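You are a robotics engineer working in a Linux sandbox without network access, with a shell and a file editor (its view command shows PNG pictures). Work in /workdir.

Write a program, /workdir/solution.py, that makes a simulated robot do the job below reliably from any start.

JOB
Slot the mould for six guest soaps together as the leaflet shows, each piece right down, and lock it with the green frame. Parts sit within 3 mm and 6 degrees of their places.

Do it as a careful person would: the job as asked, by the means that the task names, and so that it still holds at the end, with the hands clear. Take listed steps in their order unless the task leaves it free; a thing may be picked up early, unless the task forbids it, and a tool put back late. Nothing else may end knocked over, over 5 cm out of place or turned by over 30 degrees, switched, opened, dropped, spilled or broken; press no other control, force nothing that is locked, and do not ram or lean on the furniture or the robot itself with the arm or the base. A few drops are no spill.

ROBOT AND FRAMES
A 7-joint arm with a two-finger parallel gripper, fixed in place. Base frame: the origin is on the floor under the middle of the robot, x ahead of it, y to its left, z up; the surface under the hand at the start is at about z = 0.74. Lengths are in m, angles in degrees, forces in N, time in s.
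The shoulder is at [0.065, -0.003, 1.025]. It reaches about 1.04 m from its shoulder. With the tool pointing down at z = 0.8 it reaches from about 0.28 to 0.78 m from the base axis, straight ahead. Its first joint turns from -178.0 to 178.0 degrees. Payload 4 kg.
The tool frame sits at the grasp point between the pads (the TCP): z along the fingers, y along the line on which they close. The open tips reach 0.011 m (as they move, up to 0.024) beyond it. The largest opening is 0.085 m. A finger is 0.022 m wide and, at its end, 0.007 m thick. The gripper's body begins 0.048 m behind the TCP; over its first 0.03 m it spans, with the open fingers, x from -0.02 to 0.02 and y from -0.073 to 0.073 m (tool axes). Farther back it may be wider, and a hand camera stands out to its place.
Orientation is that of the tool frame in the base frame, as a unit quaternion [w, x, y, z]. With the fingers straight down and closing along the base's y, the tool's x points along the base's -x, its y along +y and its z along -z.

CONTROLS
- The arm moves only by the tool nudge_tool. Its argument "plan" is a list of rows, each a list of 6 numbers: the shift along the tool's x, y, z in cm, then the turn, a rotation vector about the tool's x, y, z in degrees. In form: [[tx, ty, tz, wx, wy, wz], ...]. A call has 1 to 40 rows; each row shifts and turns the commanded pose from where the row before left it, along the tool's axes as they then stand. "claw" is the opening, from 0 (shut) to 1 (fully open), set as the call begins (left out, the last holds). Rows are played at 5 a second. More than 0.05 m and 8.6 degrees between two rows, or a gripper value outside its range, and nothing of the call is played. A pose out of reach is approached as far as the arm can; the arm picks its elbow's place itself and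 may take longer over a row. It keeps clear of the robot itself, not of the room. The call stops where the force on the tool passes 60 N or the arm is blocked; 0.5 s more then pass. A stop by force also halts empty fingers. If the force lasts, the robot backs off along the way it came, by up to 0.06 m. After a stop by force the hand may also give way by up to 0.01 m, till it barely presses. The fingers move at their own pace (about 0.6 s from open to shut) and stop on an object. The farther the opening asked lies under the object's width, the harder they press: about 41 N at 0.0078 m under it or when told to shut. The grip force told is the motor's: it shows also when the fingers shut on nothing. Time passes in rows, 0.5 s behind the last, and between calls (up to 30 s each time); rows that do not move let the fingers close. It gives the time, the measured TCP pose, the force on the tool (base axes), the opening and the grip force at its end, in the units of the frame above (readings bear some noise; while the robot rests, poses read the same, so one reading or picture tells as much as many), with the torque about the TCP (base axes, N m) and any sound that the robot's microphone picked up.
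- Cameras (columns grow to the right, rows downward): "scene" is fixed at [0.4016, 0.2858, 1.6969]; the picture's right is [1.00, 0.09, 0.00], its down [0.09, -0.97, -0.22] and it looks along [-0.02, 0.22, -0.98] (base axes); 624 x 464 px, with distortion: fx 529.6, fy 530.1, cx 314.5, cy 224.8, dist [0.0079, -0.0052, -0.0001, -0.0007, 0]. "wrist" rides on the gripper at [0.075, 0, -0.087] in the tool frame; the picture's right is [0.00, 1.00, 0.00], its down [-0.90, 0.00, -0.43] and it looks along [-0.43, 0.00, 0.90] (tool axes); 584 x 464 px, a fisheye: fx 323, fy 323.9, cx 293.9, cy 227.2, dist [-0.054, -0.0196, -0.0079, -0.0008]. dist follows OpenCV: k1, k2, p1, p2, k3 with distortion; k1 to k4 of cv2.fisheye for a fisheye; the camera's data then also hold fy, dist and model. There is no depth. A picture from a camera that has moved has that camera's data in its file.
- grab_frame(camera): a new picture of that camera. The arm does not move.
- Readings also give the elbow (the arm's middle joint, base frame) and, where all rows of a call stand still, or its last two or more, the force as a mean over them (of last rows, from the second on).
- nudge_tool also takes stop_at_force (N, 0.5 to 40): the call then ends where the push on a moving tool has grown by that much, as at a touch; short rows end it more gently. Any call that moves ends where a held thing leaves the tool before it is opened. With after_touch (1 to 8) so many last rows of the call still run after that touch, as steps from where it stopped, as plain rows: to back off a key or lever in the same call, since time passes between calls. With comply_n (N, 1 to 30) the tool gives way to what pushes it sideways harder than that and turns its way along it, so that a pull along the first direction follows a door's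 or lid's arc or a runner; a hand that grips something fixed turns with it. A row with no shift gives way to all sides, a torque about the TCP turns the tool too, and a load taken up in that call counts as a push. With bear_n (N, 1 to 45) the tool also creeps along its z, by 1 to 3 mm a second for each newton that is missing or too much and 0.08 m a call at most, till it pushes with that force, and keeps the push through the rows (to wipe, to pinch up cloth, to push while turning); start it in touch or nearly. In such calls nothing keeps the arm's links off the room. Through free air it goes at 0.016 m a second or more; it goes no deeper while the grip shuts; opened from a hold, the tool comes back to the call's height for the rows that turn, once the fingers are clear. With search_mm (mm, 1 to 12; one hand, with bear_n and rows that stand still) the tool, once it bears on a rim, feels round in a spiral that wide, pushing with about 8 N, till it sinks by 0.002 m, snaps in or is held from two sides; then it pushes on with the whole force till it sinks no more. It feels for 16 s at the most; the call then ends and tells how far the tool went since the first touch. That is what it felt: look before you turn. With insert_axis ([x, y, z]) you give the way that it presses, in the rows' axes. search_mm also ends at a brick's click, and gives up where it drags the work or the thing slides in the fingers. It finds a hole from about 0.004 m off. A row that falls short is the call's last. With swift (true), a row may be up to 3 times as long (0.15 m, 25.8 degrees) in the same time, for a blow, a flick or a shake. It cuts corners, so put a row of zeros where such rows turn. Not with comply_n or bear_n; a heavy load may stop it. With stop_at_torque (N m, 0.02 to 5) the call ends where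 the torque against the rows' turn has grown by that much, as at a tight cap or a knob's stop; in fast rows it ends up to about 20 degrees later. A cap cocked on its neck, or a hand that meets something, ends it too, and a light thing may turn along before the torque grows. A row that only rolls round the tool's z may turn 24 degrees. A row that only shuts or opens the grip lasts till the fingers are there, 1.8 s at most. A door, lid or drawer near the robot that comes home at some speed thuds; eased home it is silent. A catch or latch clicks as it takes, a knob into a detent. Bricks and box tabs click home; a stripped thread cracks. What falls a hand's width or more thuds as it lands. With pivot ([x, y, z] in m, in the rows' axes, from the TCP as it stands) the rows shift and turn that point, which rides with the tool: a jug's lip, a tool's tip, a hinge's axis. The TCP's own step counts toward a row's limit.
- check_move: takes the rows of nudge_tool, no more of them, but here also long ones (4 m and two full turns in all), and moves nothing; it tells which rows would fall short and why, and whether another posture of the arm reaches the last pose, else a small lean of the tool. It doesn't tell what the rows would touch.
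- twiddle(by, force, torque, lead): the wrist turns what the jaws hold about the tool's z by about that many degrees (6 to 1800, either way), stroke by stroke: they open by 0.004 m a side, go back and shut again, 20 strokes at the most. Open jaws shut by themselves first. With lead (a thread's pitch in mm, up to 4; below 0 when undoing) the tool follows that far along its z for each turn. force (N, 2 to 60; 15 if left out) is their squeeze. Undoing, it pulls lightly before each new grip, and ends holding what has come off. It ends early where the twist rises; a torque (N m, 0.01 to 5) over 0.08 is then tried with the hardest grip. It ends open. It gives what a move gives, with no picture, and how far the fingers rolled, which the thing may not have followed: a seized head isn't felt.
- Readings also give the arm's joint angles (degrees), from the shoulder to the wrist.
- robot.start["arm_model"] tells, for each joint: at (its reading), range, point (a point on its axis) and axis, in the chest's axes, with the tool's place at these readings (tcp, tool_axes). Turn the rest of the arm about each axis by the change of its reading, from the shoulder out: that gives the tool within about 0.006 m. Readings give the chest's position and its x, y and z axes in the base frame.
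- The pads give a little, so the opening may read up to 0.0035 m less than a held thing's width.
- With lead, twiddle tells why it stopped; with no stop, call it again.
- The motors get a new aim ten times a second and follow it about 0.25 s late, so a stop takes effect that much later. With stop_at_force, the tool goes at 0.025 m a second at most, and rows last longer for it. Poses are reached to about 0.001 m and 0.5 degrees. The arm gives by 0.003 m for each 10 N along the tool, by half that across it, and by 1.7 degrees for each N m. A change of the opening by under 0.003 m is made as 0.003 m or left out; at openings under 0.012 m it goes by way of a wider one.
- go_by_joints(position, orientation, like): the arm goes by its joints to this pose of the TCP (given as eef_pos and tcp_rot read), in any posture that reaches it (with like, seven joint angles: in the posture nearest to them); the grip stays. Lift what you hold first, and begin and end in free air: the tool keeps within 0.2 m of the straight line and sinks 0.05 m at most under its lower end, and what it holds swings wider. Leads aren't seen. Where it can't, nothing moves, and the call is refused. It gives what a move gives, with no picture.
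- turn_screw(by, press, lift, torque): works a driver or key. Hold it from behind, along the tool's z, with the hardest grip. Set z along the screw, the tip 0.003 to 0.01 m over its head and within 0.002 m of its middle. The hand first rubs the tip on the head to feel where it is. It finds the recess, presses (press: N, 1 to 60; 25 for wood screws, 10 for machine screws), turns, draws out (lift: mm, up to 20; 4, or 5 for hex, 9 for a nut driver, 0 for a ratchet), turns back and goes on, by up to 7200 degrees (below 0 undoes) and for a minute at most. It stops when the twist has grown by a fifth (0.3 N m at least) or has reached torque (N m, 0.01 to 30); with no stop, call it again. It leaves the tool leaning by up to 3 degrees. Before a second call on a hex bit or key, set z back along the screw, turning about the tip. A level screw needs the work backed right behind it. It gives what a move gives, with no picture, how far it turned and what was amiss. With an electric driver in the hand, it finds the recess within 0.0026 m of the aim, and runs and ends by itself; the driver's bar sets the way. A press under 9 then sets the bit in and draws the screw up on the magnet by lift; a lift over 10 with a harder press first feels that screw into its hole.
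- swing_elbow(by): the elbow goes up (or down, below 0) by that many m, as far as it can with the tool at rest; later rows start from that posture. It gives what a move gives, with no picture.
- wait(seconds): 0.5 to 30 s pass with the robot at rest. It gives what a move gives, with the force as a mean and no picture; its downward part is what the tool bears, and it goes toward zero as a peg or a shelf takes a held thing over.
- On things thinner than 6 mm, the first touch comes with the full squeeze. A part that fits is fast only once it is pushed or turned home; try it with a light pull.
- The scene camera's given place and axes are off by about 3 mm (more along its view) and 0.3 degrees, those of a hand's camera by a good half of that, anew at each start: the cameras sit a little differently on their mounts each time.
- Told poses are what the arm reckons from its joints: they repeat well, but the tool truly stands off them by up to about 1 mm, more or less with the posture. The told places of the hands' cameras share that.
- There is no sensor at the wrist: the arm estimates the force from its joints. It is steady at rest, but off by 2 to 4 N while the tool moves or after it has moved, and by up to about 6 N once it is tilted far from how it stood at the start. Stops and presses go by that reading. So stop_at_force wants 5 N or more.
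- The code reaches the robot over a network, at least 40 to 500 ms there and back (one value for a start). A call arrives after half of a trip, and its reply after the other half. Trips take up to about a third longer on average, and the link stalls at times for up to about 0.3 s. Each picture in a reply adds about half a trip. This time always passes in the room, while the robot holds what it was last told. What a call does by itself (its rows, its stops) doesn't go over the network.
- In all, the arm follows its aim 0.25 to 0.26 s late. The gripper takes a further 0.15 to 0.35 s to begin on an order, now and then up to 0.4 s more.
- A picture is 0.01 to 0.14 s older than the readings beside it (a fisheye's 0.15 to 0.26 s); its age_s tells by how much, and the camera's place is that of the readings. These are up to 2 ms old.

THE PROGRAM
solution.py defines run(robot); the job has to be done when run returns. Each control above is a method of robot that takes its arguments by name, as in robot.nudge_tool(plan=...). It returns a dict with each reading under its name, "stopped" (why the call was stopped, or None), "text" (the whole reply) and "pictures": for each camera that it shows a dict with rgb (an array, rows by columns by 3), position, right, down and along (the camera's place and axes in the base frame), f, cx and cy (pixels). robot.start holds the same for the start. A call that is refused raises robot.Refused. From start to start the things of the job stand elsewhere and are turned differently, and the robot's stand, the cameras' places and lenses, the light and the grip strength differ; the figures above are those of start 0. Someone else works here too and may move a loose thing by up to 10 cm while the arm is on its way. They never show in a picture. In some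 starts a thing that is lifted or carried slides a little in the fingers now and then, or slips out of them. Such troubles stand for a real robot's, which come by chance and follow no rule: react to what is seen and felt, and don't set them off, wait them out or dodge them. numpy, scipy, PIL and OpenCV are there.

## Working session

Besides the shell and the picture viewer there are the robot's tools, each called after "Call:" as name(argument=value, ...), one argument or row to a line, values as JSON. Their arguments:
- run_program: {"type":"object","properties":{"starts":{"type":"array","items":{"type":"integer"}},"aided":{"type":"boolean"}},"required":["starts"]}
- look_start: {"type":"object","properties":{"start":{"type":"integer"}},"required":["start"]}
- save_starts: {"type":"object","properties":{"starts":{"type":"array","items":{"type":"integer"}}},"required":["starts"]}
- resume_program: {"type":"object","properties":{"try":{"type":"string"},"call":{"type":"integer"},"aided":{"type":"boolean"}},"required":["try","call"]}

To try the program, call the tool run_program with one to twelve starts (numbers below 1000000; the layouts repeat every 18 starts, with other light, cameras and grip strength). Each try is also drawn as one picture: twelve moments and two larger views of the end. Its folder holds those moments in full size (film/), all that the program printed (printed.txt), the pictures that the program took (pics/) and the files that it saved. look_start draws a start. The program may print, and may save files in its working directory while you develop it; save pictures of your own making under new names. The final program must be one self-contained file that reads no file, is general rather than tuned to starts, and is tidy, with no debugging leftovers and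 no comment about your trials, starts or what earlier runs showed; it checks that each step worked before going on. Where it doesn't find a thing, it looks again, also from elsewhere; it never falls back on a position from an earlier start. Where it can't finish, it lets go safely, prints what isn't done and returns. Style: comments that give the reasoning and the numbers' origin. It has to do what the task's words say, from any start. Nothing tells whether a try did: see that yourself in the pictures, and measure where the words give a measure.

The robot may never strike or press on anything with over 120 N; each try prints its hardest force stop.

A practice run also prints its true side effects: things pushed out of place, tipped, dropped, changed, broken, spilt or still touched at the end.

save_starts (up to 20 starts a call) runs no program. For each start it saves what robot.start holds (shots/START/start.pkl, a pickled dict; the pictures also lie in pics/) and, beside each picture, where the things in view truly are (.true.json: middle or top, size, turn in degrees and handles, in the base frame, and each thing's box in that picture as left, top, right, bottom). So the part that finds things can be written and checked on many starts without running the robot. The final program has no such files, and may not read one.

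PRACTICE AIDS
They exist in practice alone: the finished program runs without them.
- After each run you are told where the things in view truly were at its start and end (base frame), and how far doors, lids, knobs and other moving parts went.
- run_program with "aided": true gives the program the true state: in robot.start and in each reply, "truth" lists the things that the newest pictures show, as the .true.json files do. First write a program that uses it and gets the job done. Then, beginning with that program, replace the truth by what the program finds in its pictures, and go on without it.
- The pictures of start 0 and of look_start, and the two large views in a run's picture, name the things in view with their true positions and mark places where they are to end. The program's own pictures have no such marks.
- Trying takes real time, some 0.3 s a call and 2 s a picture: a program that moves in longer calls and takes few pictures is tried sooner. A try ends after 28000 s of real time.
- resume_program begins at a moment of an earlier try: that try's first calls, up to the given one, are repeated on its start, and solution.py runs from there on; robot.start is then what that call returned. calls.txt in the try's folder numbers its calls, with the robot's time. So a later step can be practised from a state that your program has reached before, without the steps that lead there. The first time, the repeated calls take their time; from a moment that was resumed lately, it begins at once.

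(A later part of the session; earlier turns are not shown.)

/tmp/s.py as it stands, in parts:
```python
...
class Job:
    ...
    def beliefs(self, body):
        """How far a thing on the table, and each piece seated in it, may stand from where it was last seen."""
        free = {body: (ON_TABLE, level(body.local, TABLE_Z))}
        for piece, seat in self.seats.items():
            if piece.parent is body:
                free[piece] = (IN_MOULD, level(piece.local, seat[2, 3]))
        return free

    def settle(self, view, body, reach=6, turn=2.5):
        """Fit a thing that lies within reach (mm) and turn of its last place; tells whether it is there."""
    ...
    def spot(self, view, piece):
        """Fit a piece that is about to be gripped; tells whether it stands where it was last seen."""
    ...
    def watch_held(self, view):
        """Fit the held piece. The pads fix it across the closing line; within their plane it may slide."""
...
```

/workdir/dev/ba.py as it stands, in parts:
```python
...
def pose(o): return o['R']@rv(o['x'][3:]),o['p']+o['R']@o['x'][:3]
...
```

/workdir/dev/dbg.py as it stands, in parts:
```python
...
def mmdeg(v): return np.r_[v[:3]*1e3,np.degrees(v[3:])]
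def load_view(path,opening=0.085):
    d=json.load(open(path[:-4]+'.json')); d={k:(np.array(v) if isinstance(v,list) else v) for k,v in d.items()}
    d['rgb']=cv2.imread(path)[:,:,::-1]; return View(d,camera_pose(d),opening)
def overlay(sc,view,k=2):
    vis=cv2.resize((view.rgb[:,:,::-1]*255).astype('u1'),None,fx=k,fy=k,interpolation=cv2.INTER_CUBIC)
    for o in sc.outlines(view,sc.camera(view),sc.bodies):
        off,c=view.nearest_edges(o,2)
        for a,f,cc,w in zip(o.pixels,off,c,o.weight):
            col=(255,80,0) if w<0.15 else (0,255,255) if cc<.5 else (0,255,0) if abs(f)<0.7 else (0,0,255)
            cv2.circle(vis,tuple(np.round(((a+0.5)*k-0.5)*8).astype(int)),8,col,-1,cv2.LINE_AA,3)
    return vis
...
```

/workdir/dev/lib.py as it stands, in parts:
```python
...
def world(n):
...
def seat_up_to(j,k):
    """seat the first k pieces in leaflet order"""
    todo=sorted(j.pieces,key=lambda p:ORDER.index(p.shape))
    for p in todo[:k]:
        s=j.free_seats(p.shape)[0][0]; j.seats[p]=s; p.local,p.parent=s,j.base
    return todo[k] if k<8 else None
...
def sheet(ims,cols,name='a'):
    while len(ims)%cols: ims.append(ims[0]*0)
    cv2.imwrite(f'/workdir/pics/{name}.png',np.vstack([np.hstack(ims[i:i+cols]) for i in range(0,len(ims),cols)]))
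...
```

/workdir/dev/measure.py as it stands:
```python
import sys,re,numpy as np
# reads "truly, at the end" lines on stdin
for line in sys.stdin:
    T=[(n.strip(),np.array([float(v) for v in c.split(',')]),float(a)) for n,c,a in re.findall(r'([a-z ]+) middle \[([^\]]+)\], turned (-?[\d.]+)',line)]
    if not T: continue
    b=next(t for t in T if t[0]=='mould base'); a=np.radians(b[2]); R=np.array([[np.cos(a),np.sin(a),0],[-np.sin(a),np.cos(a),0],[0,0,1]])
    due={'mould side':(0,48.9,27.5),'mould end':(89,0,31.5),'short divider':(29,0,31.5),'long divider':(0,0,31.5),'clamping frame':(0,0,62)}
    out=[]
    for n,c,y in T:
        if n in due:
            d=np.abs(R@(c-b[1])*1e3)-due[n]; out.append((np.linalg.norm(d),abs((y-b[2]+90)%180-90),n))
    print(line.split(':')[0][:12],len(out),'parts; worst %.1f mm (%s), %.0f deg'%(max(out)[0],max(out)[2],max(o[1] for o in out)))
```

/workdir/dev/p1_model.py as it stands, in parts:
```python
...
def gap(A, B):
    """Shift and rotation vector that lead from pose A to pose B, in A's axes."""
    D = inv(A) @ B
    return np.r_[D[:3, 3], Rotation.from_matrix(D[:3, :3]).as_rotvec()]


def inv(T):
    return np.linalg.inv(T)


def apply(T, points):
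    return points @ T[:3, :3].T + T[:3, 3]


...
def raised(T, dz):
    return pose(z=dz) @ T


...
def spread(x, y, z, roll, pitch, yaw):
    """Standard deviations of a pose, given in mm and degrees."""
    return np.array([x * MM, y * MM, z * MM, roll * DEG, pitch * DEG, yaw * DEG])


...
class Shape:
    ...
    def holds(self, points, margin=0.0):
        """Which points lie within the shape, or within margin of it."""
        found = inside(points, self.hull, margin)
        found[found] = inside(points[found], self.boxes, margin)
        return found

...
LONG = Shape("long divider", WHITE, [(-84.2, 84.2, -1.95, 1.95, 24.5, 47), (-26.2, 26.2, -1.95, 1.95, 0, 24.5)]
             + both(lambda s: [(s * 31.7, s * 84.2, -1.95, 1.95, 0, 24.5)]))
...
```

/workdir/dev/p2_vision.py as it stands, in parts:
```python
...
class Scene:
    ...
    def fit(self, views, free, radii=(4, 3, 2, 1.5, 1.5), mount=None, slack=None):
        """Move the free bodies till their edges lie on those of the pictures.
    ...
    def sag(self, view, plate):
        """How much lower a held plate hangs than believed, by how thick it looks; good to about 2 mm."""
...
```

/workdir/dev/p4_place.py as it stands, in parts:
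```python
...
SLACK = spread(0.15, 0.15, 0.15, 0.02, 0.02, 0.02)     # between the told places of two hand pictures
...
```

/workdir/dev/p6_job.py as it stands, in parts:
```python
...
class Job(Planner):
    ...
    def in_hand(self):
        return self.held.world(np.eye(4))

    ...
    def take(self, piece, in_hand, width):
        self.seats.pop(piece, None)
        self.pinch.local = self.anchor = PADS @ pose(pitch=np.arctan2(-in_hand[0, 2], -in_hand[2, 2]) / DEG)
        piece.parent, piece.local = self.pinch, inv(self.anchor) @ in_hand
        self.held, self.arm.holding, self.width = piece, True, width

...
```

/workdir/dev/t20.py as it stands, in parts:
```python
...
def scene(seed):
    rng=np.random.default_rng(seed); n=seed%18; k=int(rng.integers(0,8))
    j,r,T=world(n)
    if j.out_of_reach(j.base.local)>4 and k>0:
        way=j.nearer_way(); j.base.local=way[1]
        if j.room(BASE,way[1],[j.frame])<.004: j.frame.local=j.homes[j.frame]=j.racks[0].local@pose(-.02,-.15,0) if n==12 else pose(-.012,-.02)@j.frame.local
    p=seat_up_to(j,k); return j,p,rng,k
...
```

```bash
cd /workdir; md5sum solution.py runs/035*/solution.py
python3 dev/measure.py <<'EOF'
1024: mould base middle [0.557, 0.389, 0.748], turned -41.0 degrees; mould side middle [0.526, 0.351, 0.776], turned -41.0 degrees; mould side middle [0.589, 0.425, 0.775], turned 139.0 degrees; mould end middle [0.49, 0.446, 0.779], turned -41.0 degrees; mould end middle [0.625, 0.33, 0.779], turned -40.0 degrees; short divider middle [0.535, 0.407, 0.779], turned -41.0 degrees; short divider middle [0.579, 0.37, 0.779], turned -41.0 degrees; long divider middle [0.557, 0.389, 0.779], turned -40.0 degrees; clamping frame middle [0.558, 0.388, 0.81], turned -41.0 degrees
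1025: mould base middle [0.602, 0.387, 0.748], turned -48.0 degrees; mould side middle [0.639, 0.42, 0.775], turned 132.0 degrees; mould side middle [0.566, 0.354, 0.775], turned -48.0 degrees; mould end middle [0.663, 0.32, 0.779], turned -48.0 degrees; mould end middle [0.544, 0.454, 0.779], turned -48.0 degrees; short divider middle [0.622, 0.366, 0.779], turned -48.0 degrees; short divider middle [0.584, 0.409, 0.779], turned -48.0 degrees; long divider middle [0.603, 0.387, 0.78], turned -48.0 degrees; clamping frame middle [0.603, 0.388, 0.81], turned -48.0 degrees
1019: mould base middle [0.578, 0.411, 0.748], turned -50.0 degrees; mould side middle [0.615, 0.442, 0.775], turned 130.0 degrees; mould side middle [0.539, 0.379, 0.775], turned -50.0 degrees; mould end middle [0.521, 0.479, 0.779], turned -50.0 degrees; mould end middle [0.634, 0.342, 0.779], turned -50.0 degrees; short divider middle [0.559, 0.433, 0.779], turned -50.0 degrees; short divider middle [0.596, 0.388, 0.779], turned -50.0 degrees; long divider middle [0.578, 0.411, 0.78], turned -51.0 degrees; clamping frame middle [0.577, 0.41, 0.81], turned 130.0 degrees
1020: mould base middle [0.527, 0.411, 0.748], turned -144.0 degrees; mould side middle [0.557, 0.372, 0.775], turned 36.0 degrees; mould side middle [0.499, 0.451, 0.775], turned -144.0 degrees; mould end middle [0.456, 0.358, 0.779], turned 36.0 degrees; mould end middle [0.6, 0.464, 0.779], turned 36.0 degrees; short divider middle [0.505, 0.394, 0.779], turned 36.0 degrees; short divider middle [0.551, 0.429, 0.779], turned 36.0 degrees; long divider middle [0.528, 0.412, 0.779], turned 37.0 degrees; clamping frame middle [0.528, 0.412, 0.81], turned -144.0 degrees
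EOF
ls runs/035_start1019 runs/035_start1019/pics | head -120 | tr '\n' ' '
```

```text
750a1e56dfe841fd968838954ee6c1bc  solution.py
750a1e56dfe841fd968838954ee6c1bc  runs/035_start1019/solution.py
750a1e56dfe841fd968838954ee6c1bc  runs/035_start1020/solution.py
750a1e56dfe841fd968838954ee6c1bc  runs/035_start1024/solution.py
750a1e56dfe841fd968838954ee6c1bc  runs/035_start1025/solution.py
1024 8 parts; worst 1.6 mm (mould side), 1 deg
1025 8 parts; worst 1.8 mm (mould end), 0 deg
1019 8 parts; worst 1.7 mm (mould side), 1 deg
1020 8 parts; worst 1.5 mm (short divider), 1 deg
runs/035_start1019: calls.txt film film.png pics printed.txt solution.py  runs/035_start1019/pics: 000_scene.json 000_scene.png 000_wrist.json 000_wrist.png 005_scene.json 005_scene.png 009_wrist.json 009_wrist.png 013_wrist.json 013_wrist.png 017_wrist.json 017_wrist.png 021_wrist.json 021_wrist.png 023_scene.json 023_scene.png 027_wrist.json 027_wrist.png 029_scene.json 029_scene.png 033_scene.json 033_scene.png 035_wrist.json 035_wrist.png 039_wrist.json 039_wrist.png 041_wrist.json 041_wrist.png 043_scene.json 043_scene.png 047_wrist.json 047_wrist.png 049_wrist.json 049_wrist.png 053_wrist.json 053_wrist.png 062_wrist.json 062_wrist.png 066_wrist.json 066_wrist.png 069_wrist.json 069_wrist.png 074_wrist.json 074_wrist.png 078_wrist.json 078_wrist.png 083_wrist.json 083_wrist.png 087_wrist.json 087_wrist.png 091_wrist.json 091_wrist.png 100_wrist.json 100_wrist.png 104_wrist.json 104_wrist.png 112_wrist.json 112_wrist.png 116_wrist.json 116_wrist.png 119_wrist.json 119_wrist.png 124_wrist.json 124_wrist.png 128_wrist.json 128_wrist.png 132_wrist.json 132_wrist.png 136_wrist.json 136_wrist.png 139_wrist.json 139_wrist.png 147_wrist.json 147_wrist.png 151_wrist.json 151_wrist.png 154_wrist.json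 154_wrist.png 158_wrist.json 158_wrist.png 162_wrist.json 162_wrist.png 166_wrist.json 166_wrist.png 171_wrist.json 171_wrist.png 174_wrist.json 174_wrist.png 177_wrist.json 177_wrist.png 185_wrist.json 185_wrist.png 188_wrist.json 188_wrist.png 192_wrist.json 192_wrist.png 196_wrist.json 196_wrist.png 199_wrist.json 199_wrist.png 204_wrist.json 204_wrist.png 208_wrist.json 208_wrist.png 211_wrist.json 211_wrist.png 214_wrist.json 214_wrist.png 222_wrist.json 222_wrist.png 226_wrist.json 
```

View /workdir/runs/035_start1019/film.png

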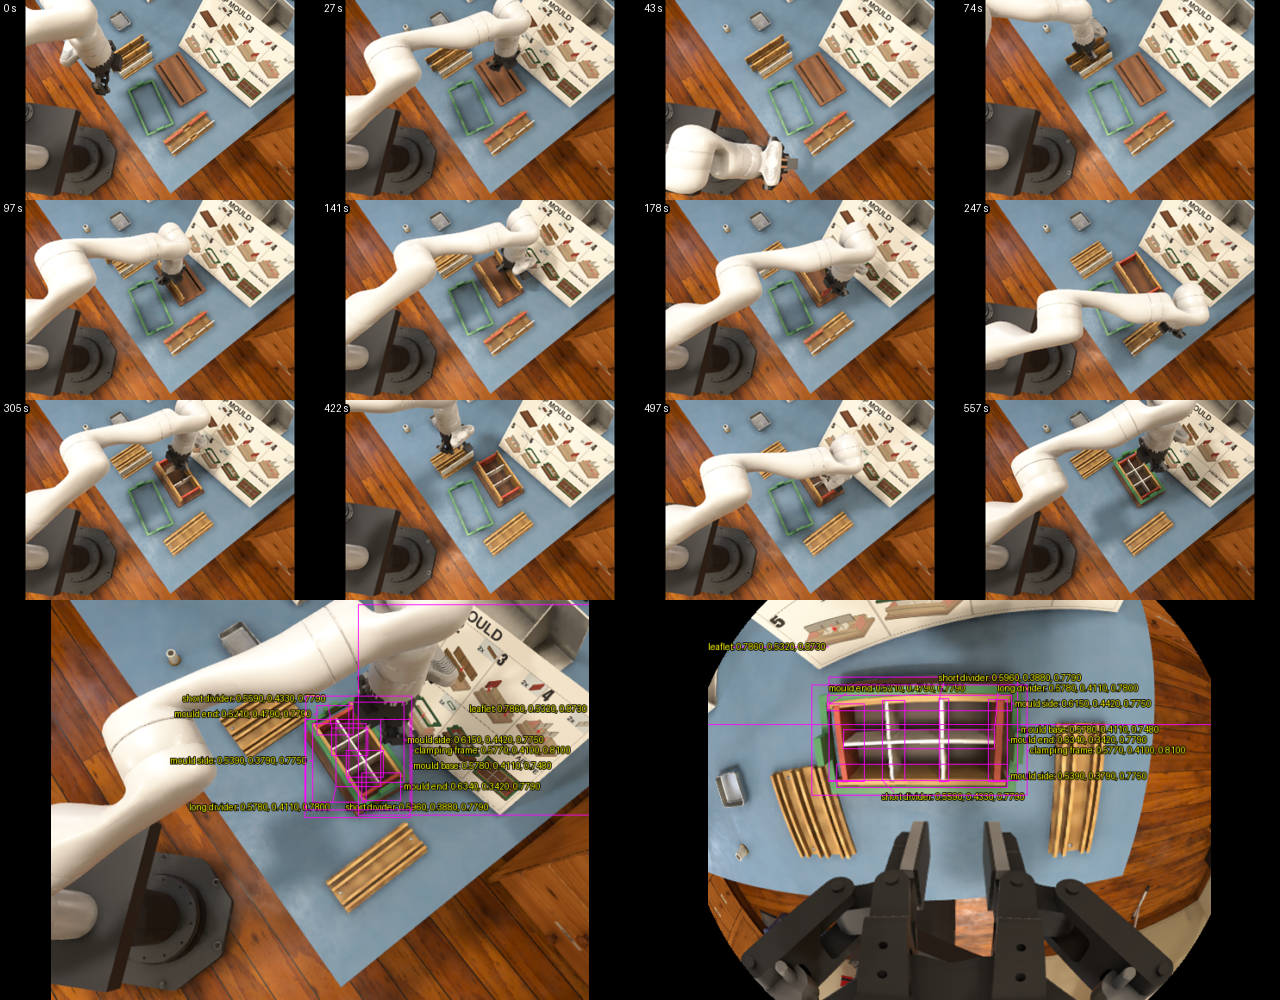

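View /workdir/runs/035_start1020/film.png

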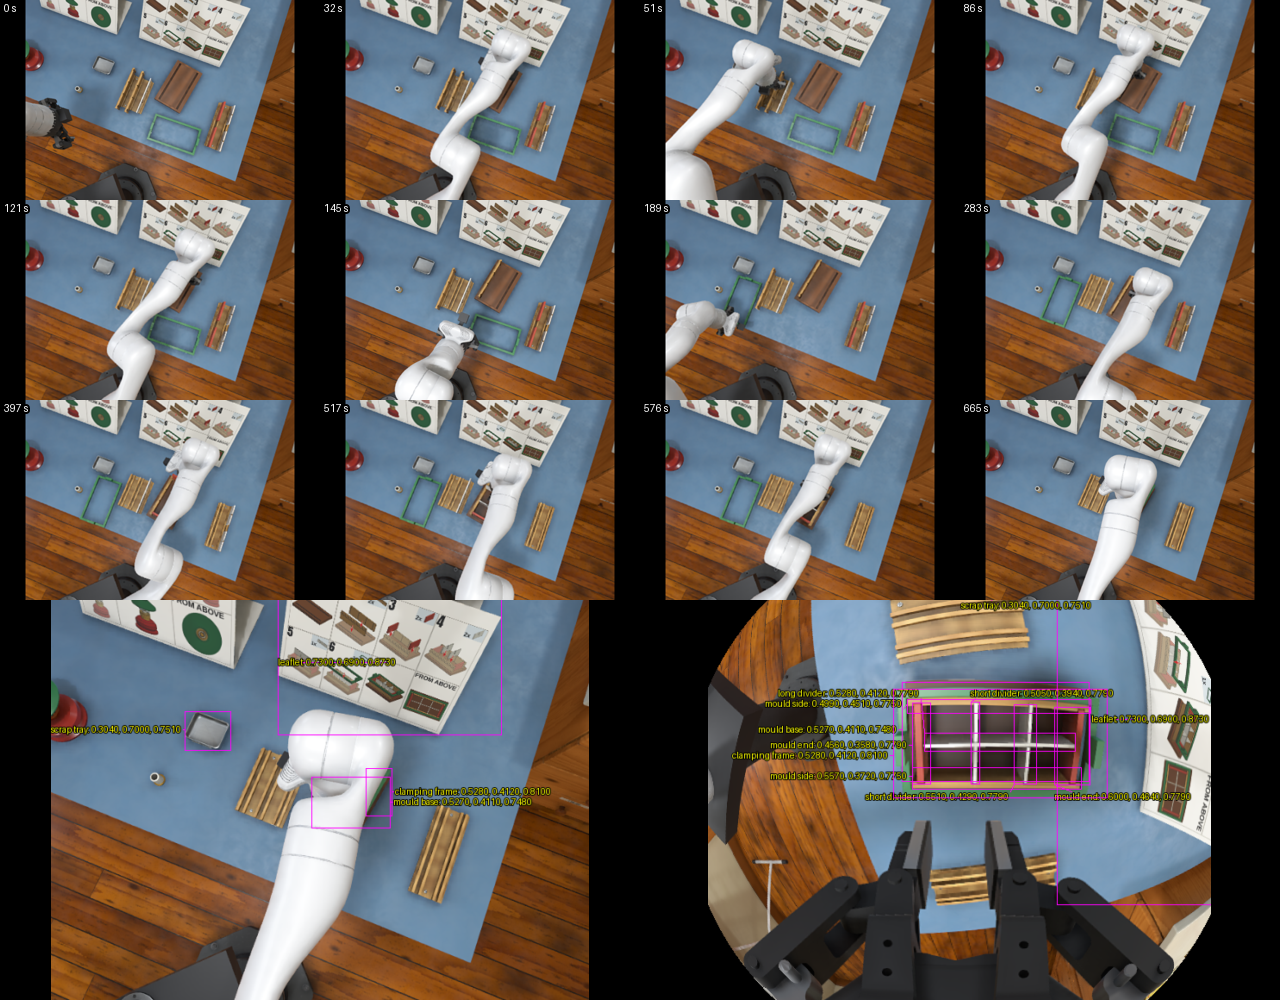

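View /workdir/runs/035_start1024/film.png

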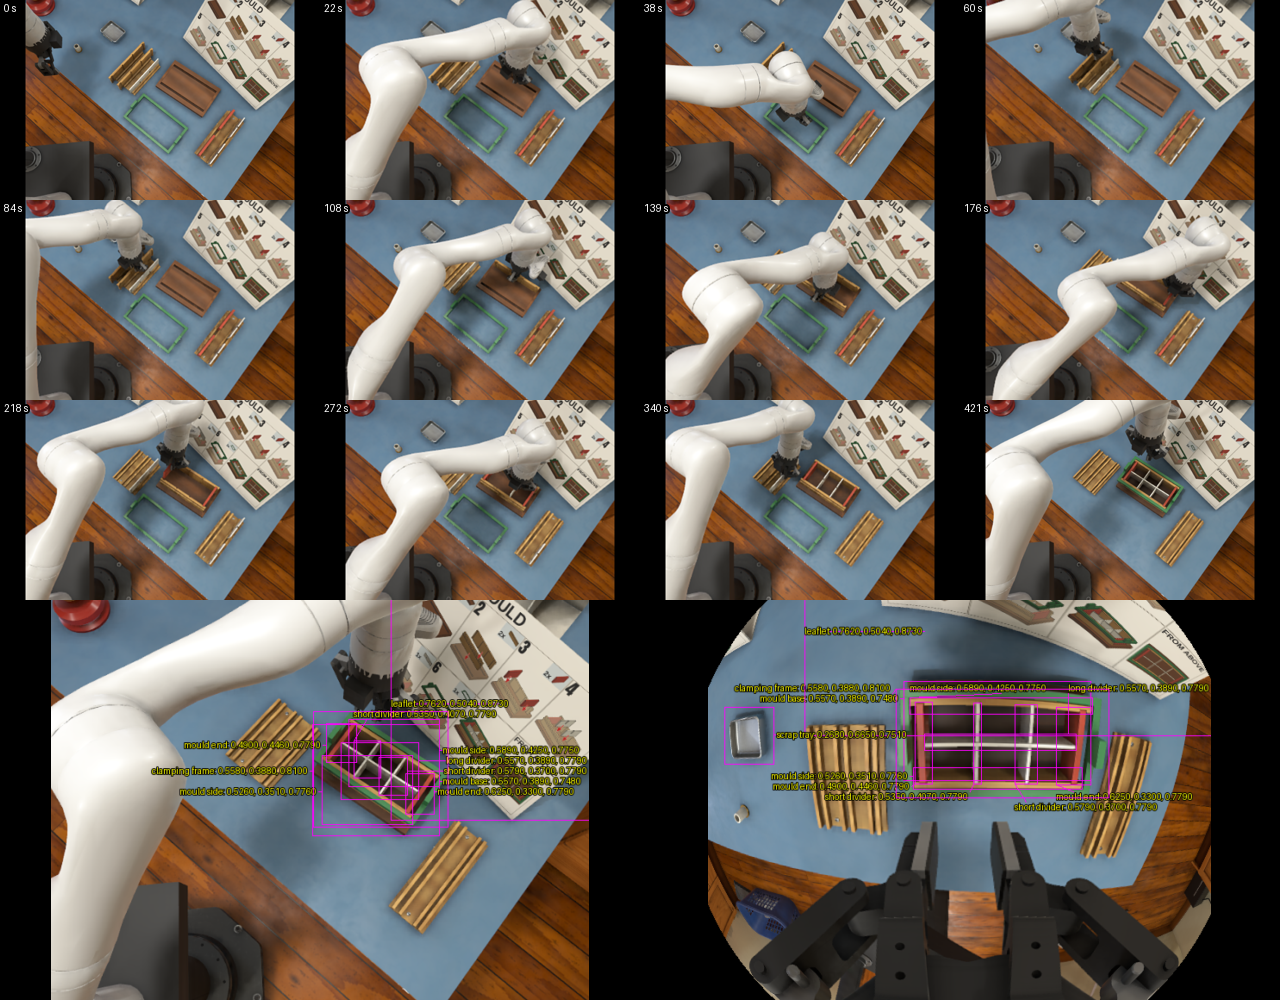

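View /workdir/runs/035_start1025/film.png

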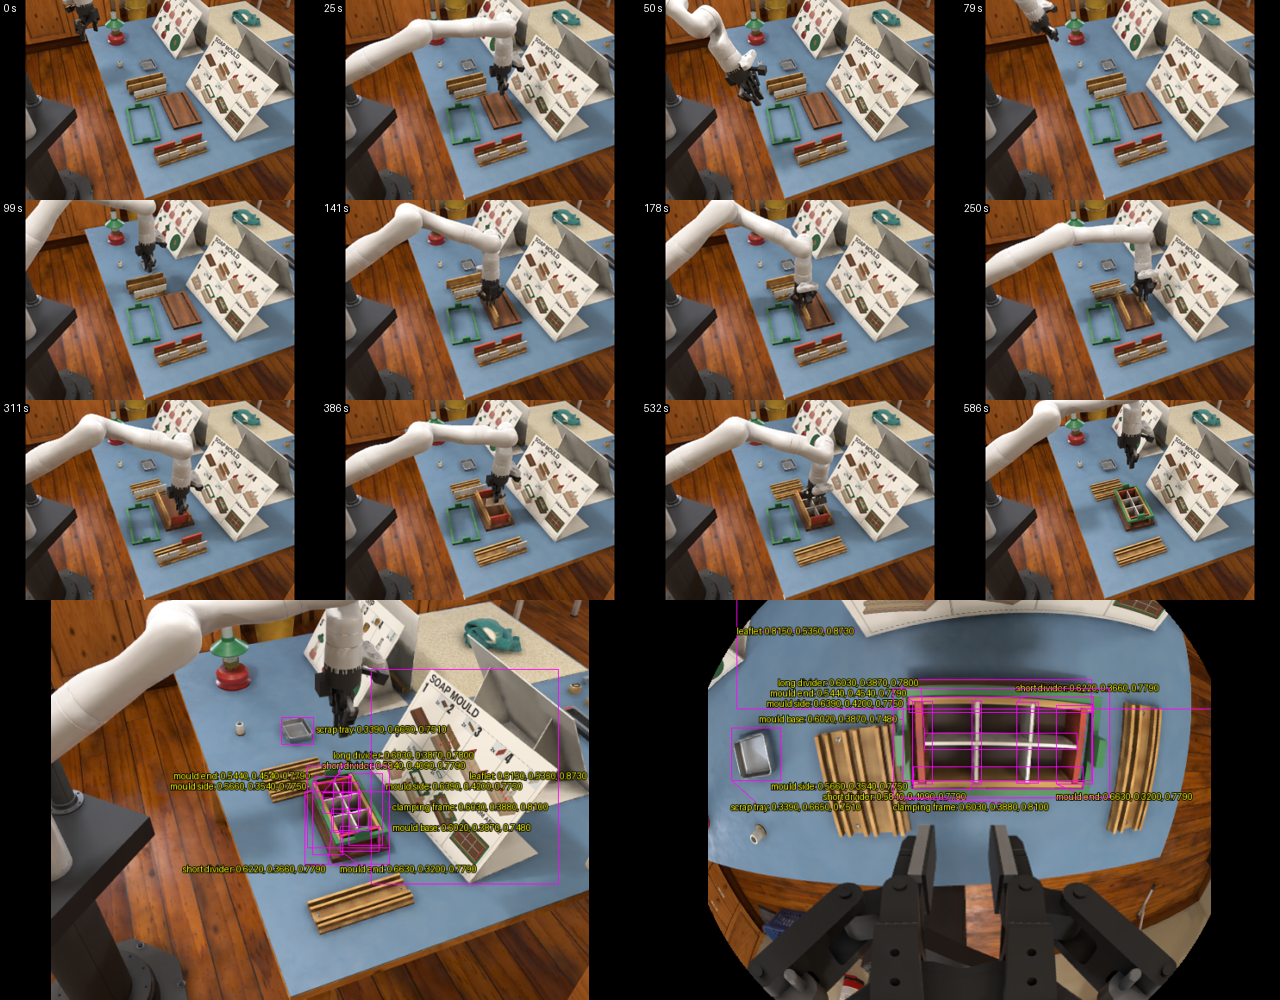

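```bash
cd /workdir; python3 - <<'EOF'
import cv2,glob,numpy as np,re
t={int(l.split()[0]):l.split()[1] for l in open('runs/035_start1019/calls.txt') if l[0].isdigit()}
fs=[f for f in sorted(glob.glob('runs/035_start1019/pics/*_wrist.png'))]
ns=[int(f.split('/')[-1][:3]) for f in fs]
sel=[(n,f) for n,f in zip(ns,fs) if n>1 and 335<float(t[n-1])<480]
print([(n,t[n-1]) for n,f in sel])
ims=[]
for n,f in sel[:30]:
    im=cv2.resize(cv2.imread(f)[20:380,70:520],None,fx=.66,fy=.66,interpolation=cv2.INTER_AREA); cv2.putText(im,'%d %ss'%(n,t[n-1]),(4,16),0,.55,(0,255,255),2); ims.append(im)
while len(ims)%6: ims.append(ims[0]*0)
cv2.imwrite('pics/a.png',np.vstack([np.hstack(ims[i:i+6]) for i in range(0,len(ims),6)]))
EOF
```

```text
Traceback (most recent call last):
  File "<stdin>", line 5, in <module>
KeyError: 422
```

View /workdir/pics/a.png

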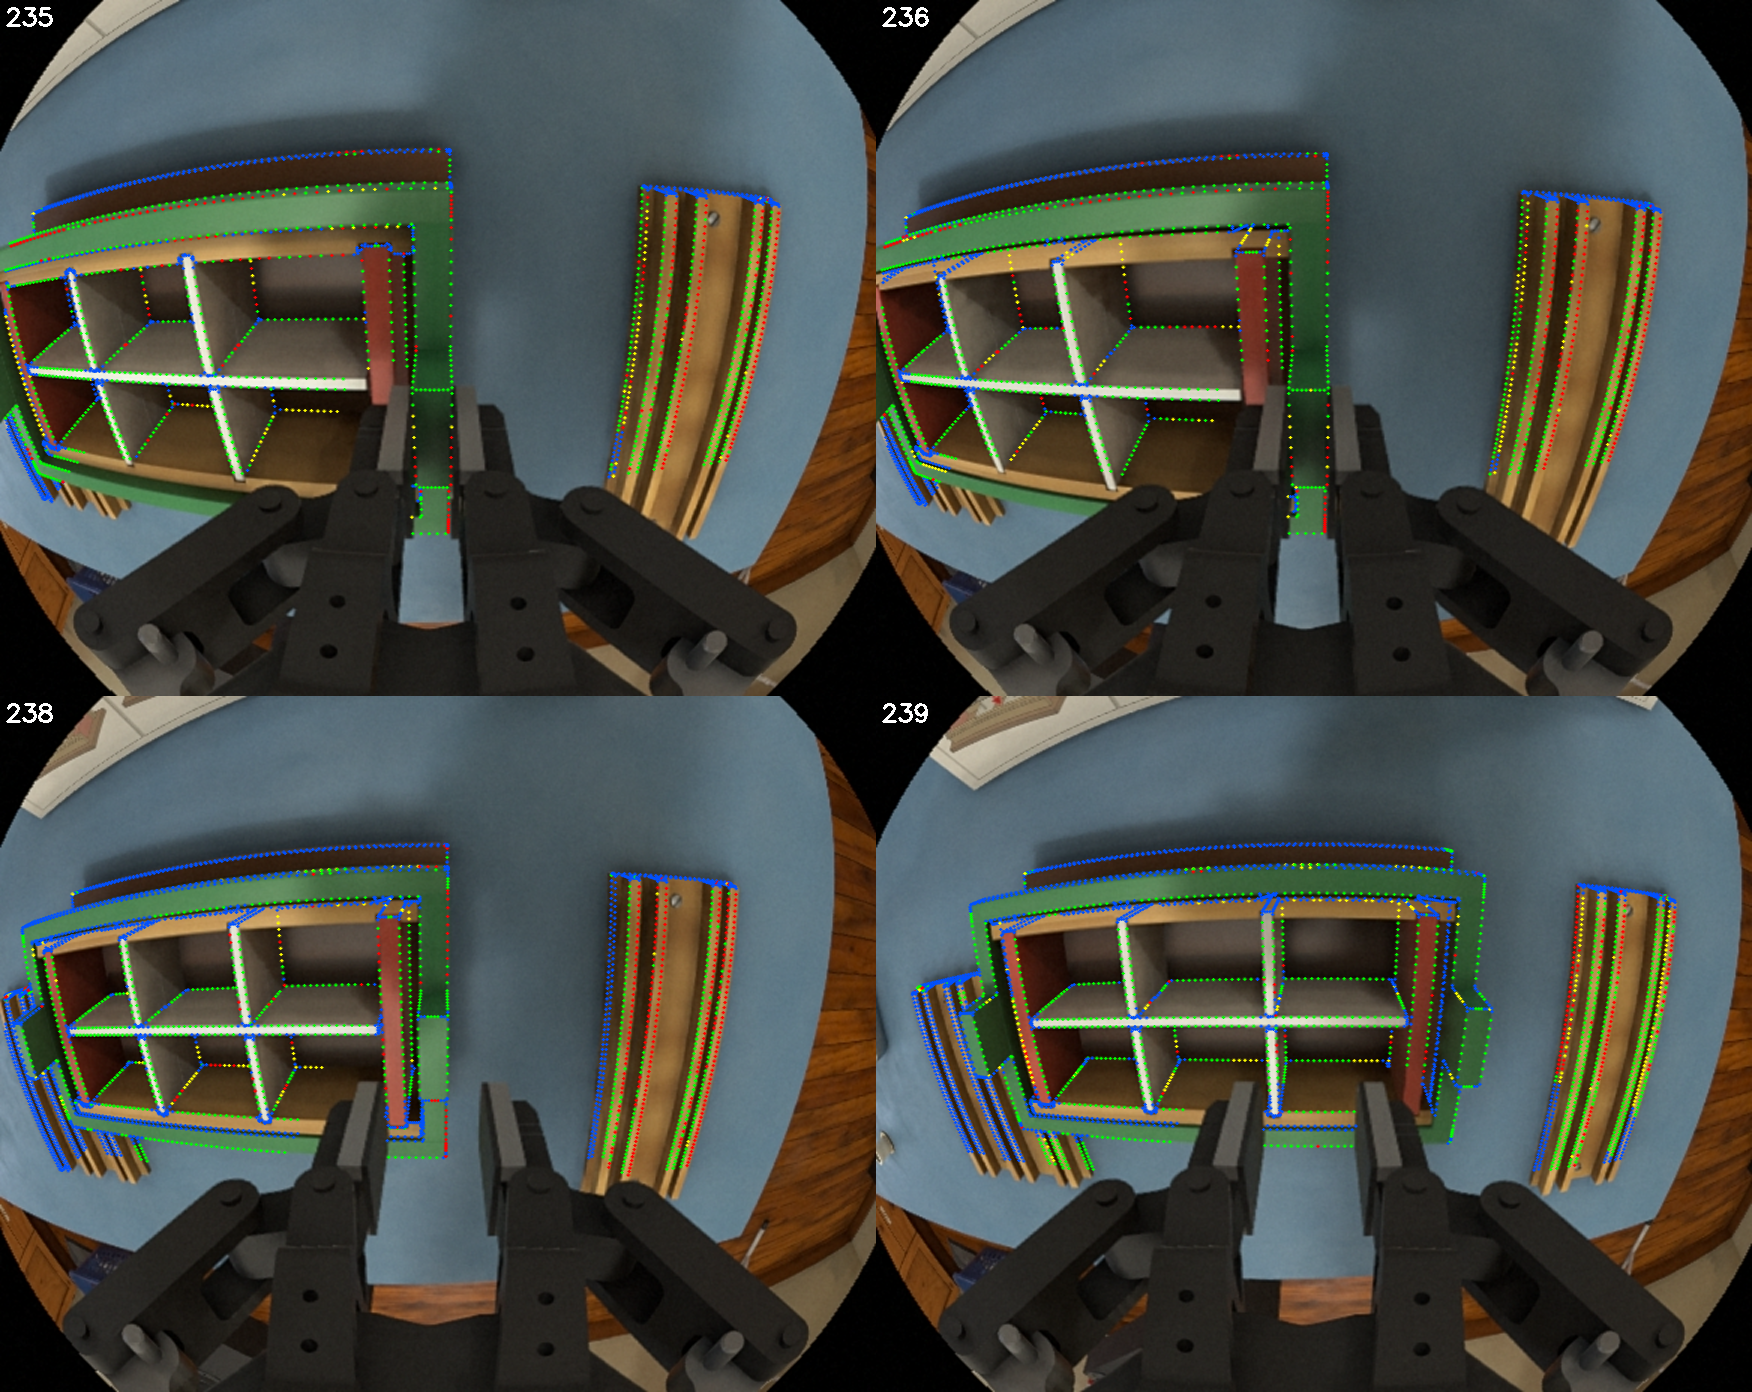

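```bash
cd /workdir; python3 - <<'EOF'
import cv2,glob,numpy as np,re
calls=[l.split() for l in open('runs/035_start1019/calls.txt') if l[0].isdigit()]
ts=[float(c[1]) for c in calls if c[3]=='grab_frame']
fs=[f for f in sorted(glob.glob('runs/035_start1019/pics/*.png')) if not f.split('/')[-1].startswith('000')]
print(len(ts),len(fs))
sel=[(t,f) for t,f in zip(ts,fs) if 325<t<480 and 'wrist' in f]
print([(t,f[-13:-10]) for t,f in sel])
ims=[]
for t,f in sel[:30]:
    im=cv2.resize(cv2.imread(f)[20:380,70:520],None,fx=.66,fy=.66,interpolation=cv2.INTER_AREA); cv2.putText(im,'%s %.0fs'%(f[-13:-10],t),(4,16),0,.55,(0,255,255),2); ims.append(im)
while len(ims)%6: ims.append(ims[0]*0)
cv2.imwrite('pics/b1019.png',np.vstack([np.hstack(ims[i:i+6]) for i in range(0,len(ims),6)]))
EOF
```

```text
114 114
[(329.5, '288'), (340.9, '296'), (344.7, '299'), (348.1, '302'), (351.9, '306'), (355.2, '309'), (358.4, '313'), (361.8, '316'), (365.7, '320'), (369.0, '323'), (372.1, '326'), (375.7, '329'), (379.5, '334'), (382.9, '337'), (386.4, '340'), (389.7, '343'), (393.7, '347'), (398.3, '351'), (402.0, '355'), (412.1, '360'), (423.4, '368'), (428.6, '371'), (433.7, '374'), (442.9, '377'), (448.0, '381'), (453.1, '384'), (463.0, '387'), (471.3, '394'), (477.2, '397')]
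```

View /workdir/pics/b1019.png

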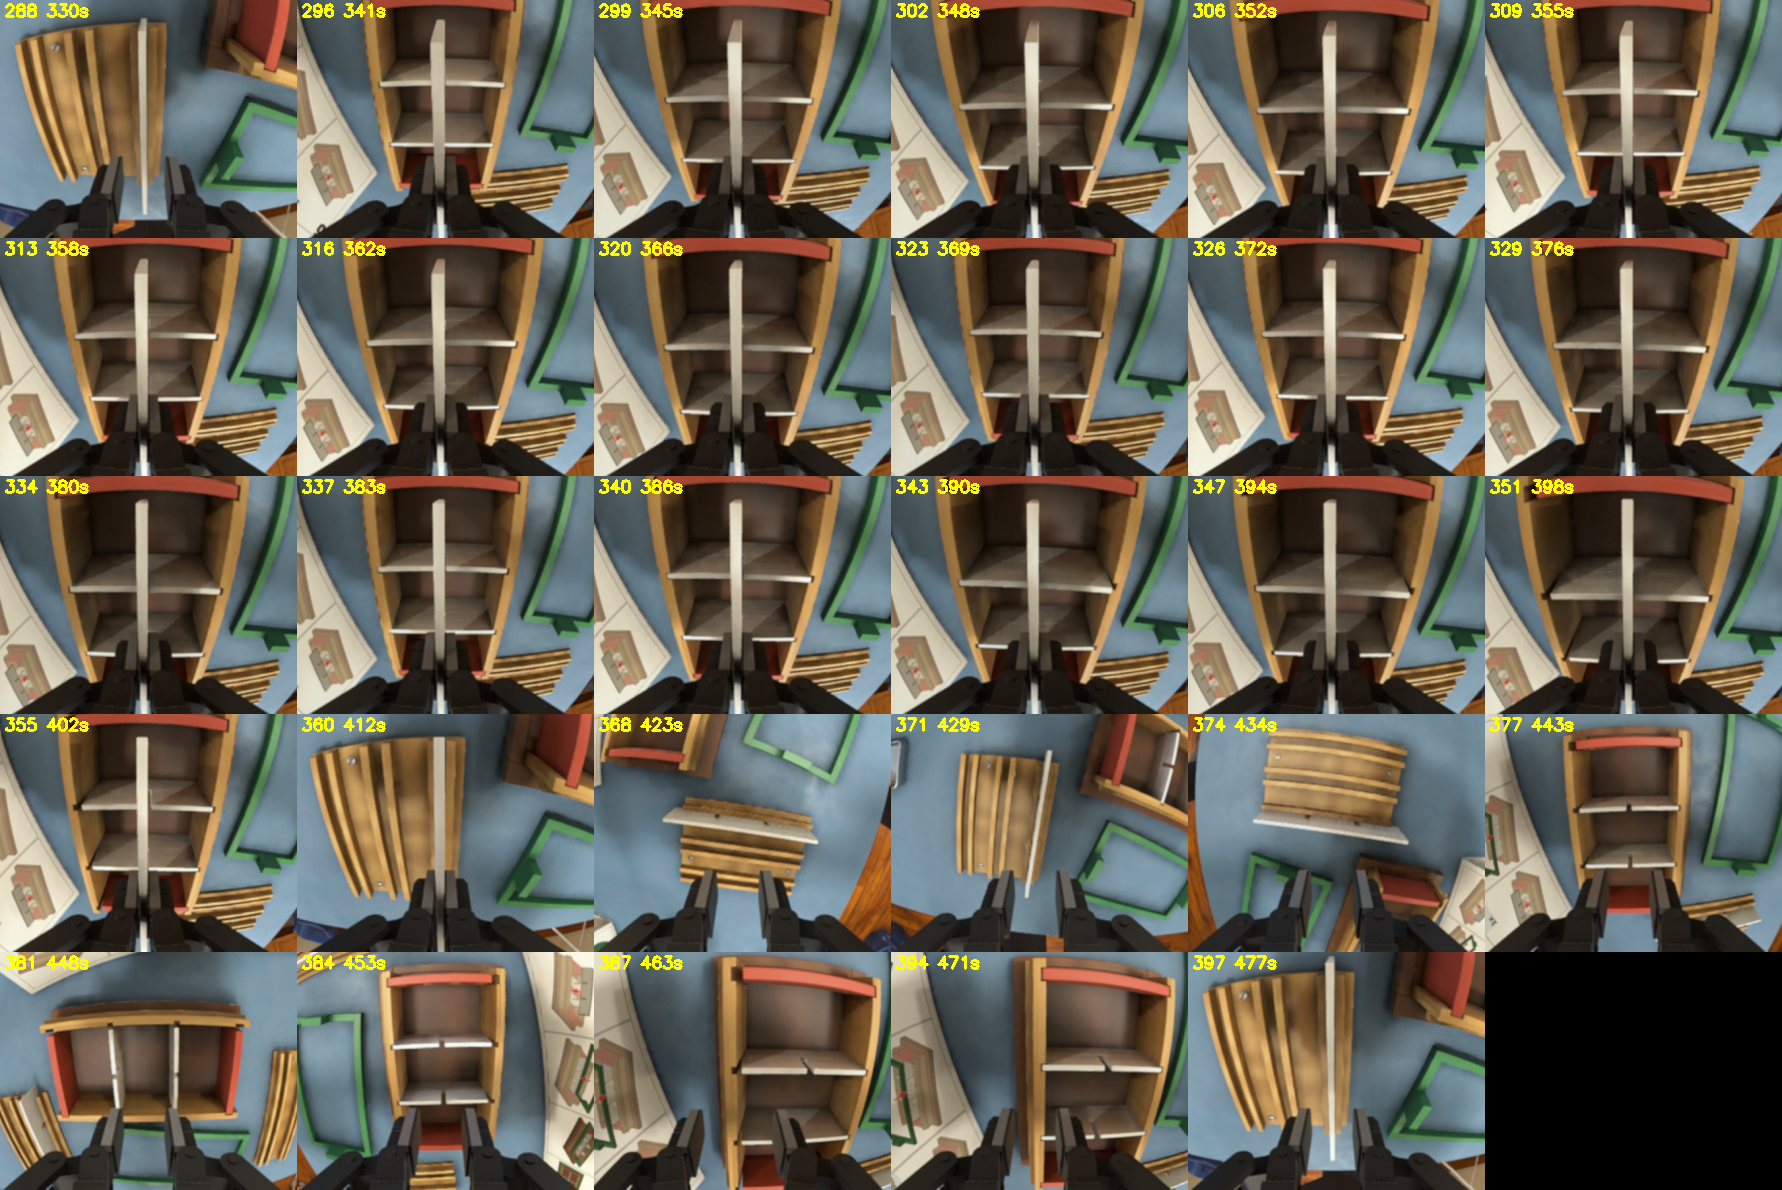

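```bash
mkdir -p /tmp/scratch; cd /workdir; cat > dev/t34.py <<'EOF'
exec(open('/workdir/dev/lib.py').read())
D='/workdir/runs/035_start1019/pics/%03d_wrist.png'
j,r,T=world(11)
j.base.local=pose(.586,.417,.74,-50)
vs=[load_view(D%k,0.026) for k in (13,17,21)]
j.settle(vs[1],j.base)
j.scene.fit(vs,j.beliefs(j.base),radii=(7,5,4,3,2,1.5,1.5),mount=spread(2,2,2,.2,.2,.2),slack=SLACK); print('mount',mmdeg(j.scene.mount))
j.base.local=pose(.578,.411,.74,-50)
L=seat_up_to(j,6)
v=load_view(D%288,0.026); print(j.spot(v,L))
hold=min(holds(LONG),key=lambda h:np.linalg.norm(gap(raised(L.world()@h[0],.04),v.tool)*[1,1,1,.2,.2,.2])); print('lean',hold[1]); hold=hold[0]
j.take(L,inv(hold),0.003); j.arm.reading=dict(j.arm.reading,width=0.003)
ims=[]
for k,clear in ((296,1),(299,0),(302,0),(306,0),(309,1),(313,0),(316,0),(320,0),(323,1),(326,0),(329,0),(334,0),(337,1),(340,0),(343,0),(347,0),(351,0),(355,1),(360,2)):
    v=load_view(D%k,0.003); print('--',k,clear)
    j.watch_held(v,[None,spread(3,0,12,0,3,0),spread(5,0,14,0,8,0)][clear])
    print('      sag %.1f'%(j.scene.sag(v,L)*1e3),'vs nominal',mmdeg(gap(inv(hold)@pose(z=.033),j.in_hand@pose(z=.033))))
    if clear<2:
        j.settle(v,j.base,reach=4,turn=1.5,least=.2)
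        print('      ends',(apply(inv(j.base.local@pose(z=.016))@L.world(v.tool),np.array([[.0842,0,0],[-.0842,0,0]]))*1e3).ravel())
    if k in (296,306,337,340,351,360): ims.append(overlay(j.scene,v,3)[100:1200,620:1140])
sheet([cv2.resize(i,None,fx=.62,fy=.62,interpolation=cv2.INTER_AREA) for i in ims],6,'b1019')
EOF
cd /tmp/scratch; python3 /workdir/dev/t34.py | sed 's/\[snap [0-9]*\]//g' | cut -c1-170
```

```text
   settle base match 0.98 moved [-1.89  0.81 -0.6   0.2  -0.04 -0.1 ]
       mount [ 2.66  0.42 -0.13 -0.03  0.01 -0.03]
   spot long divider match 1.00 [-0.8   0.44 -0.06 -0.41  0.   -0.15] 
       True
lean 15
-- 296 1
   held [ 0.38  0.62 -0.1 ] [-0.1   0.36 -5.77 -0.01  1.71  0.21] sag 1.9 w 0.0030  SLID
      sag 1.9 vs nominal [ 0.09  0.37  5.86  0.01  1.71 -0.21]
   side refit 0.43 [ 0.2   0.09 -0.01  0.22  0.06 -0.03]
   settle base match 0.82 moved [ 1.24 -0.19 -0.24  0.02  0.11 -0.43]
             ends [-83.21  -1.4   75.04  85.12   0.16  79.61]
-- 299 0
   held 0.61 [ 0.02  0.36 -0.    0.   -0.03  0.2 ] 
      sag 2.2 vs nominal [ 0.07  0.37  5.87  0.    1.68 -0.2 ]
   settle base match 0.92 moved [ 0.27  0.11  0.43 -0.   -0.11 -0.01]
             ends [-84.85  -1.29  58.32  83.31   0.44  49.48]
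-- 302 0
   held 0.61 [ 0.02  0.37  0.03  0.   -0.02  0.21] 
      sag 2.4 vs nominal [ 0.07  0.38  5.83 -0.    1.69 -0.21]
   settle base match 0.89 moved [-0.17  0.13  0.3  -0.02  0.    0.06]
             ends [-85.61   0.18  50.56  82.56   0.31  41.75]
-- 306 0
   held 0.72 [-0.08  0.34 -2.98  0.   -0.19  0.22] 
      sag 6.1 vs nominal [ 0.15  0.35  8.84  0.    1.52 -0.22]
   side refit 0.36 [-0.81 -0.25 -0.19 -0.14  0.02  0.03]
   settle base match 0.88 moved [-0.04 -0.01 -0.11 -0.03  0.02 -0.08]
             ends [-83.45   0.18  48.49  84.93   0.22  46.27]
-- 309 1
   held [0.27 0.09 0.26] [-0.06  0.36 -3.09  0.01 -0.24  0.2 ] sag 6.2 w 0.0030  SLID
      sag 6.2 vs nominal [ 0.12  0.37  8.95 -0.01  1.47 -0.2 ]
   settle base match 0.83 moved [-0.27 -0.11 -0.25  0.01  0.05 -0.02]
             ends [-83.83   0.06  67.92  84.56   0.39  66.84]
-- 313 0
   held 0.58 [ 0.02  0.37 -0.18  0.01 -0.05  0.2 ] 
      sag 6.1 vs nominal [ 0.1   0.38  9.12 -0.    1.42 -0.2 ]
   settle base match 0.85 moved [-0.26 -0.04 -0.09  0.   -0.03  0.15]
             ends [-84.49   0.76  59.69  83.91   0.75  59.7 ]
-- 316 0
   held 0.61 [-0.01  0.37 -0.17 -0.   -0.02  0.19] 
      sag 6.0 vs nominal [ 0.13  0.38  9.11  0.    1.44 -0.19]
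   settle base match 0.86 moved [ 0.48 -0.13  0.23  0.03 -0.02  0.03]
             ends [-84.8   -0.14  50.75  83.6   -0.17  51.51]
-- 320 0
   held 0.52 [ 0.17  0.31  0.8  -0.01 -0.18  0.23] 
      sag 6.3 vs nominal [-0.08  0.32  8.14  0.01  1.28 -0.23]
   settle base match 0.88 moved [-0.22 -0.23 -0.29 -0.02  0.05  0.  ]
             ends [-81.48  -0.88  44.47  86.73   1.27  52.24]
-- 323 1
   held [0.31 0.22 0.2 ] [-0.02  0.35 -3.06 -0.   -0.25  0.19] sag 4.2 w 0.0030  SLID
      sag 4.2 vs nominal [ 0.1   0.35 12.    0.01  1.22 -0.19]
   settle base match 0.84 moved [-0.05  0.15  0.04  0.01 -0.01 -0.15]
             ends [-81.85  -1.54  67.33  86.3    1.24  75.99]
-- 326 0
   held 0.67 [ 0.36  0.37  0.33  0.   -0.54  0.18] 
      sag 6.6 vs nominal [-0.37  0.38 11.63 -0.    0.68 -0.18]
   settle base match 0.87 moved [ 0.17  0.23  0.04  0.   -0.06  0.02]
             ends [-84.62  -1.58  65.28  83.69   1.59  60.71]
-- 329 0
   held 0.67 [ 0.35  0.35  0.35 -0.01 -0.53  0.19] 
      sag 7.0 vs nominal [-0.35  0.36 11.61  0.01  0.68 -0.19]
   settle base match 0.86 moved [ 0.04  0.23  0.29 -0.06  0.03 -0.05]
             ends [-84.35  -1.22  50.61  84.02   2.02  49.52]
-- 334 0
   held 0.20 [-0.    0.33 -0.   -0.02  0.    0.22] 
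      sag 2.4 vs nominal [ 0.1   0.33 12.    0.02  1.22 -0.22]
   settle base match 0.85 moved [ 0.07  0.08 -0.15  0.03  0.06 -0.08]
             ends [-81.38  -0.39  44.85  86.8    1.23  53.19]
-- 337 1
   held [0.16 0.01 0.07] [ 0.03  0.34  0.08 -0.01  0.    0.2 ] sag 3.4 w 0.0030  
      sag 3.4 vs nominal [ 0.07  0.34 11.92  0.01  1.22 -0.2 ]
   settle base match 0.82 moved [-0.07 -0.1  -0.3   0.   -0.03 -0.04]
             ends [-81.36  -0.74  69.93  86.76   1.33  79.33]
-- 340 0
   held 0.26 [-0.01  0.3  -0.02 -0.02 -0.    0.23] 
      sag 3.1 vs nominal [ 0.11  0.31 12.02  0.03  1.22 -0.23]
   settle base match 0.91 moved [ 0.06  0.6   0.17  0.01 -0.08 -0.01]
             ends [-84.16  -1.71  61.85  84.17   2.06  58.87]
-- 343 0
   held 0.26 [ 0.01  0.29  0.01 -0.01  0.    0.22] 
      sag 3.7 vs nominal [ 0.1   0.3  11.99  0.02  1.22 -0.22]
   settle base match 0.88 moved [-0.24  0.24  0.47 -0.09  0.05 -0.28]
             ends [-84.65  -1.69  52.61  83.66   2.98  49.86]
-- 347 0
   held 0.35 [-0.05  0.3  -0.12 -0.03 -0.01  0.25] 
      sag 3.4 vs nominal [ 0.15  0.31 12.11  0.03  1.21 -0.25]
   settle base match 0.85 moved [ 0.14  0.34 -0.22  0.1   0.07  0.18]
             ends [-82.79  -2.01  45.07  85.43   3.03  50.81]
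-- 351 0
   held 0.34 [ 0.01  0.23  0.06 -0.04 -0.01  0.33] 
      sag 2.8 vs nominal [ 0.09  0.24 11.94  0.04  1.2  -0.33]
   side refit 0.17 [ 0.35  0.26  0.1   4.36 -0.09  0.01]
   settle base match 0.85 moved [ 0.25 -0.31  0.05  0.   -0.06  0.1 ]
             ends [-82.13  -2.06  39.8   86.18   1.68  43.79]
-- 355 1
   held [0.18 0.3  0.22] [ 0.27  0.33 10.26 -0.01 -1.09  0.25] sag 5.1 w 0.0030  SLID
The long divider has slid by 10 mm in the fingers.
      sag 5.1 vs nominal [-0.39  0.34  1.67  0.01  0.12 -0.25]
   settle base match 0.83 moved [-0.17 -0.13 -0.33 -0.03  0.01  0.1 ]
             ends [-82.12  -0.88  62.56  86.23   3.    63.38]
-- 360 2
   held [0.58 0.54 0.51] [-0.01  0.29  0.1  -0.02  0.03  0.23] sag 2.7 w 0.0030  
      sag 2.7 vs nominal [-0.37  0.3   1.58  0.02  0.15 -0.23]
```

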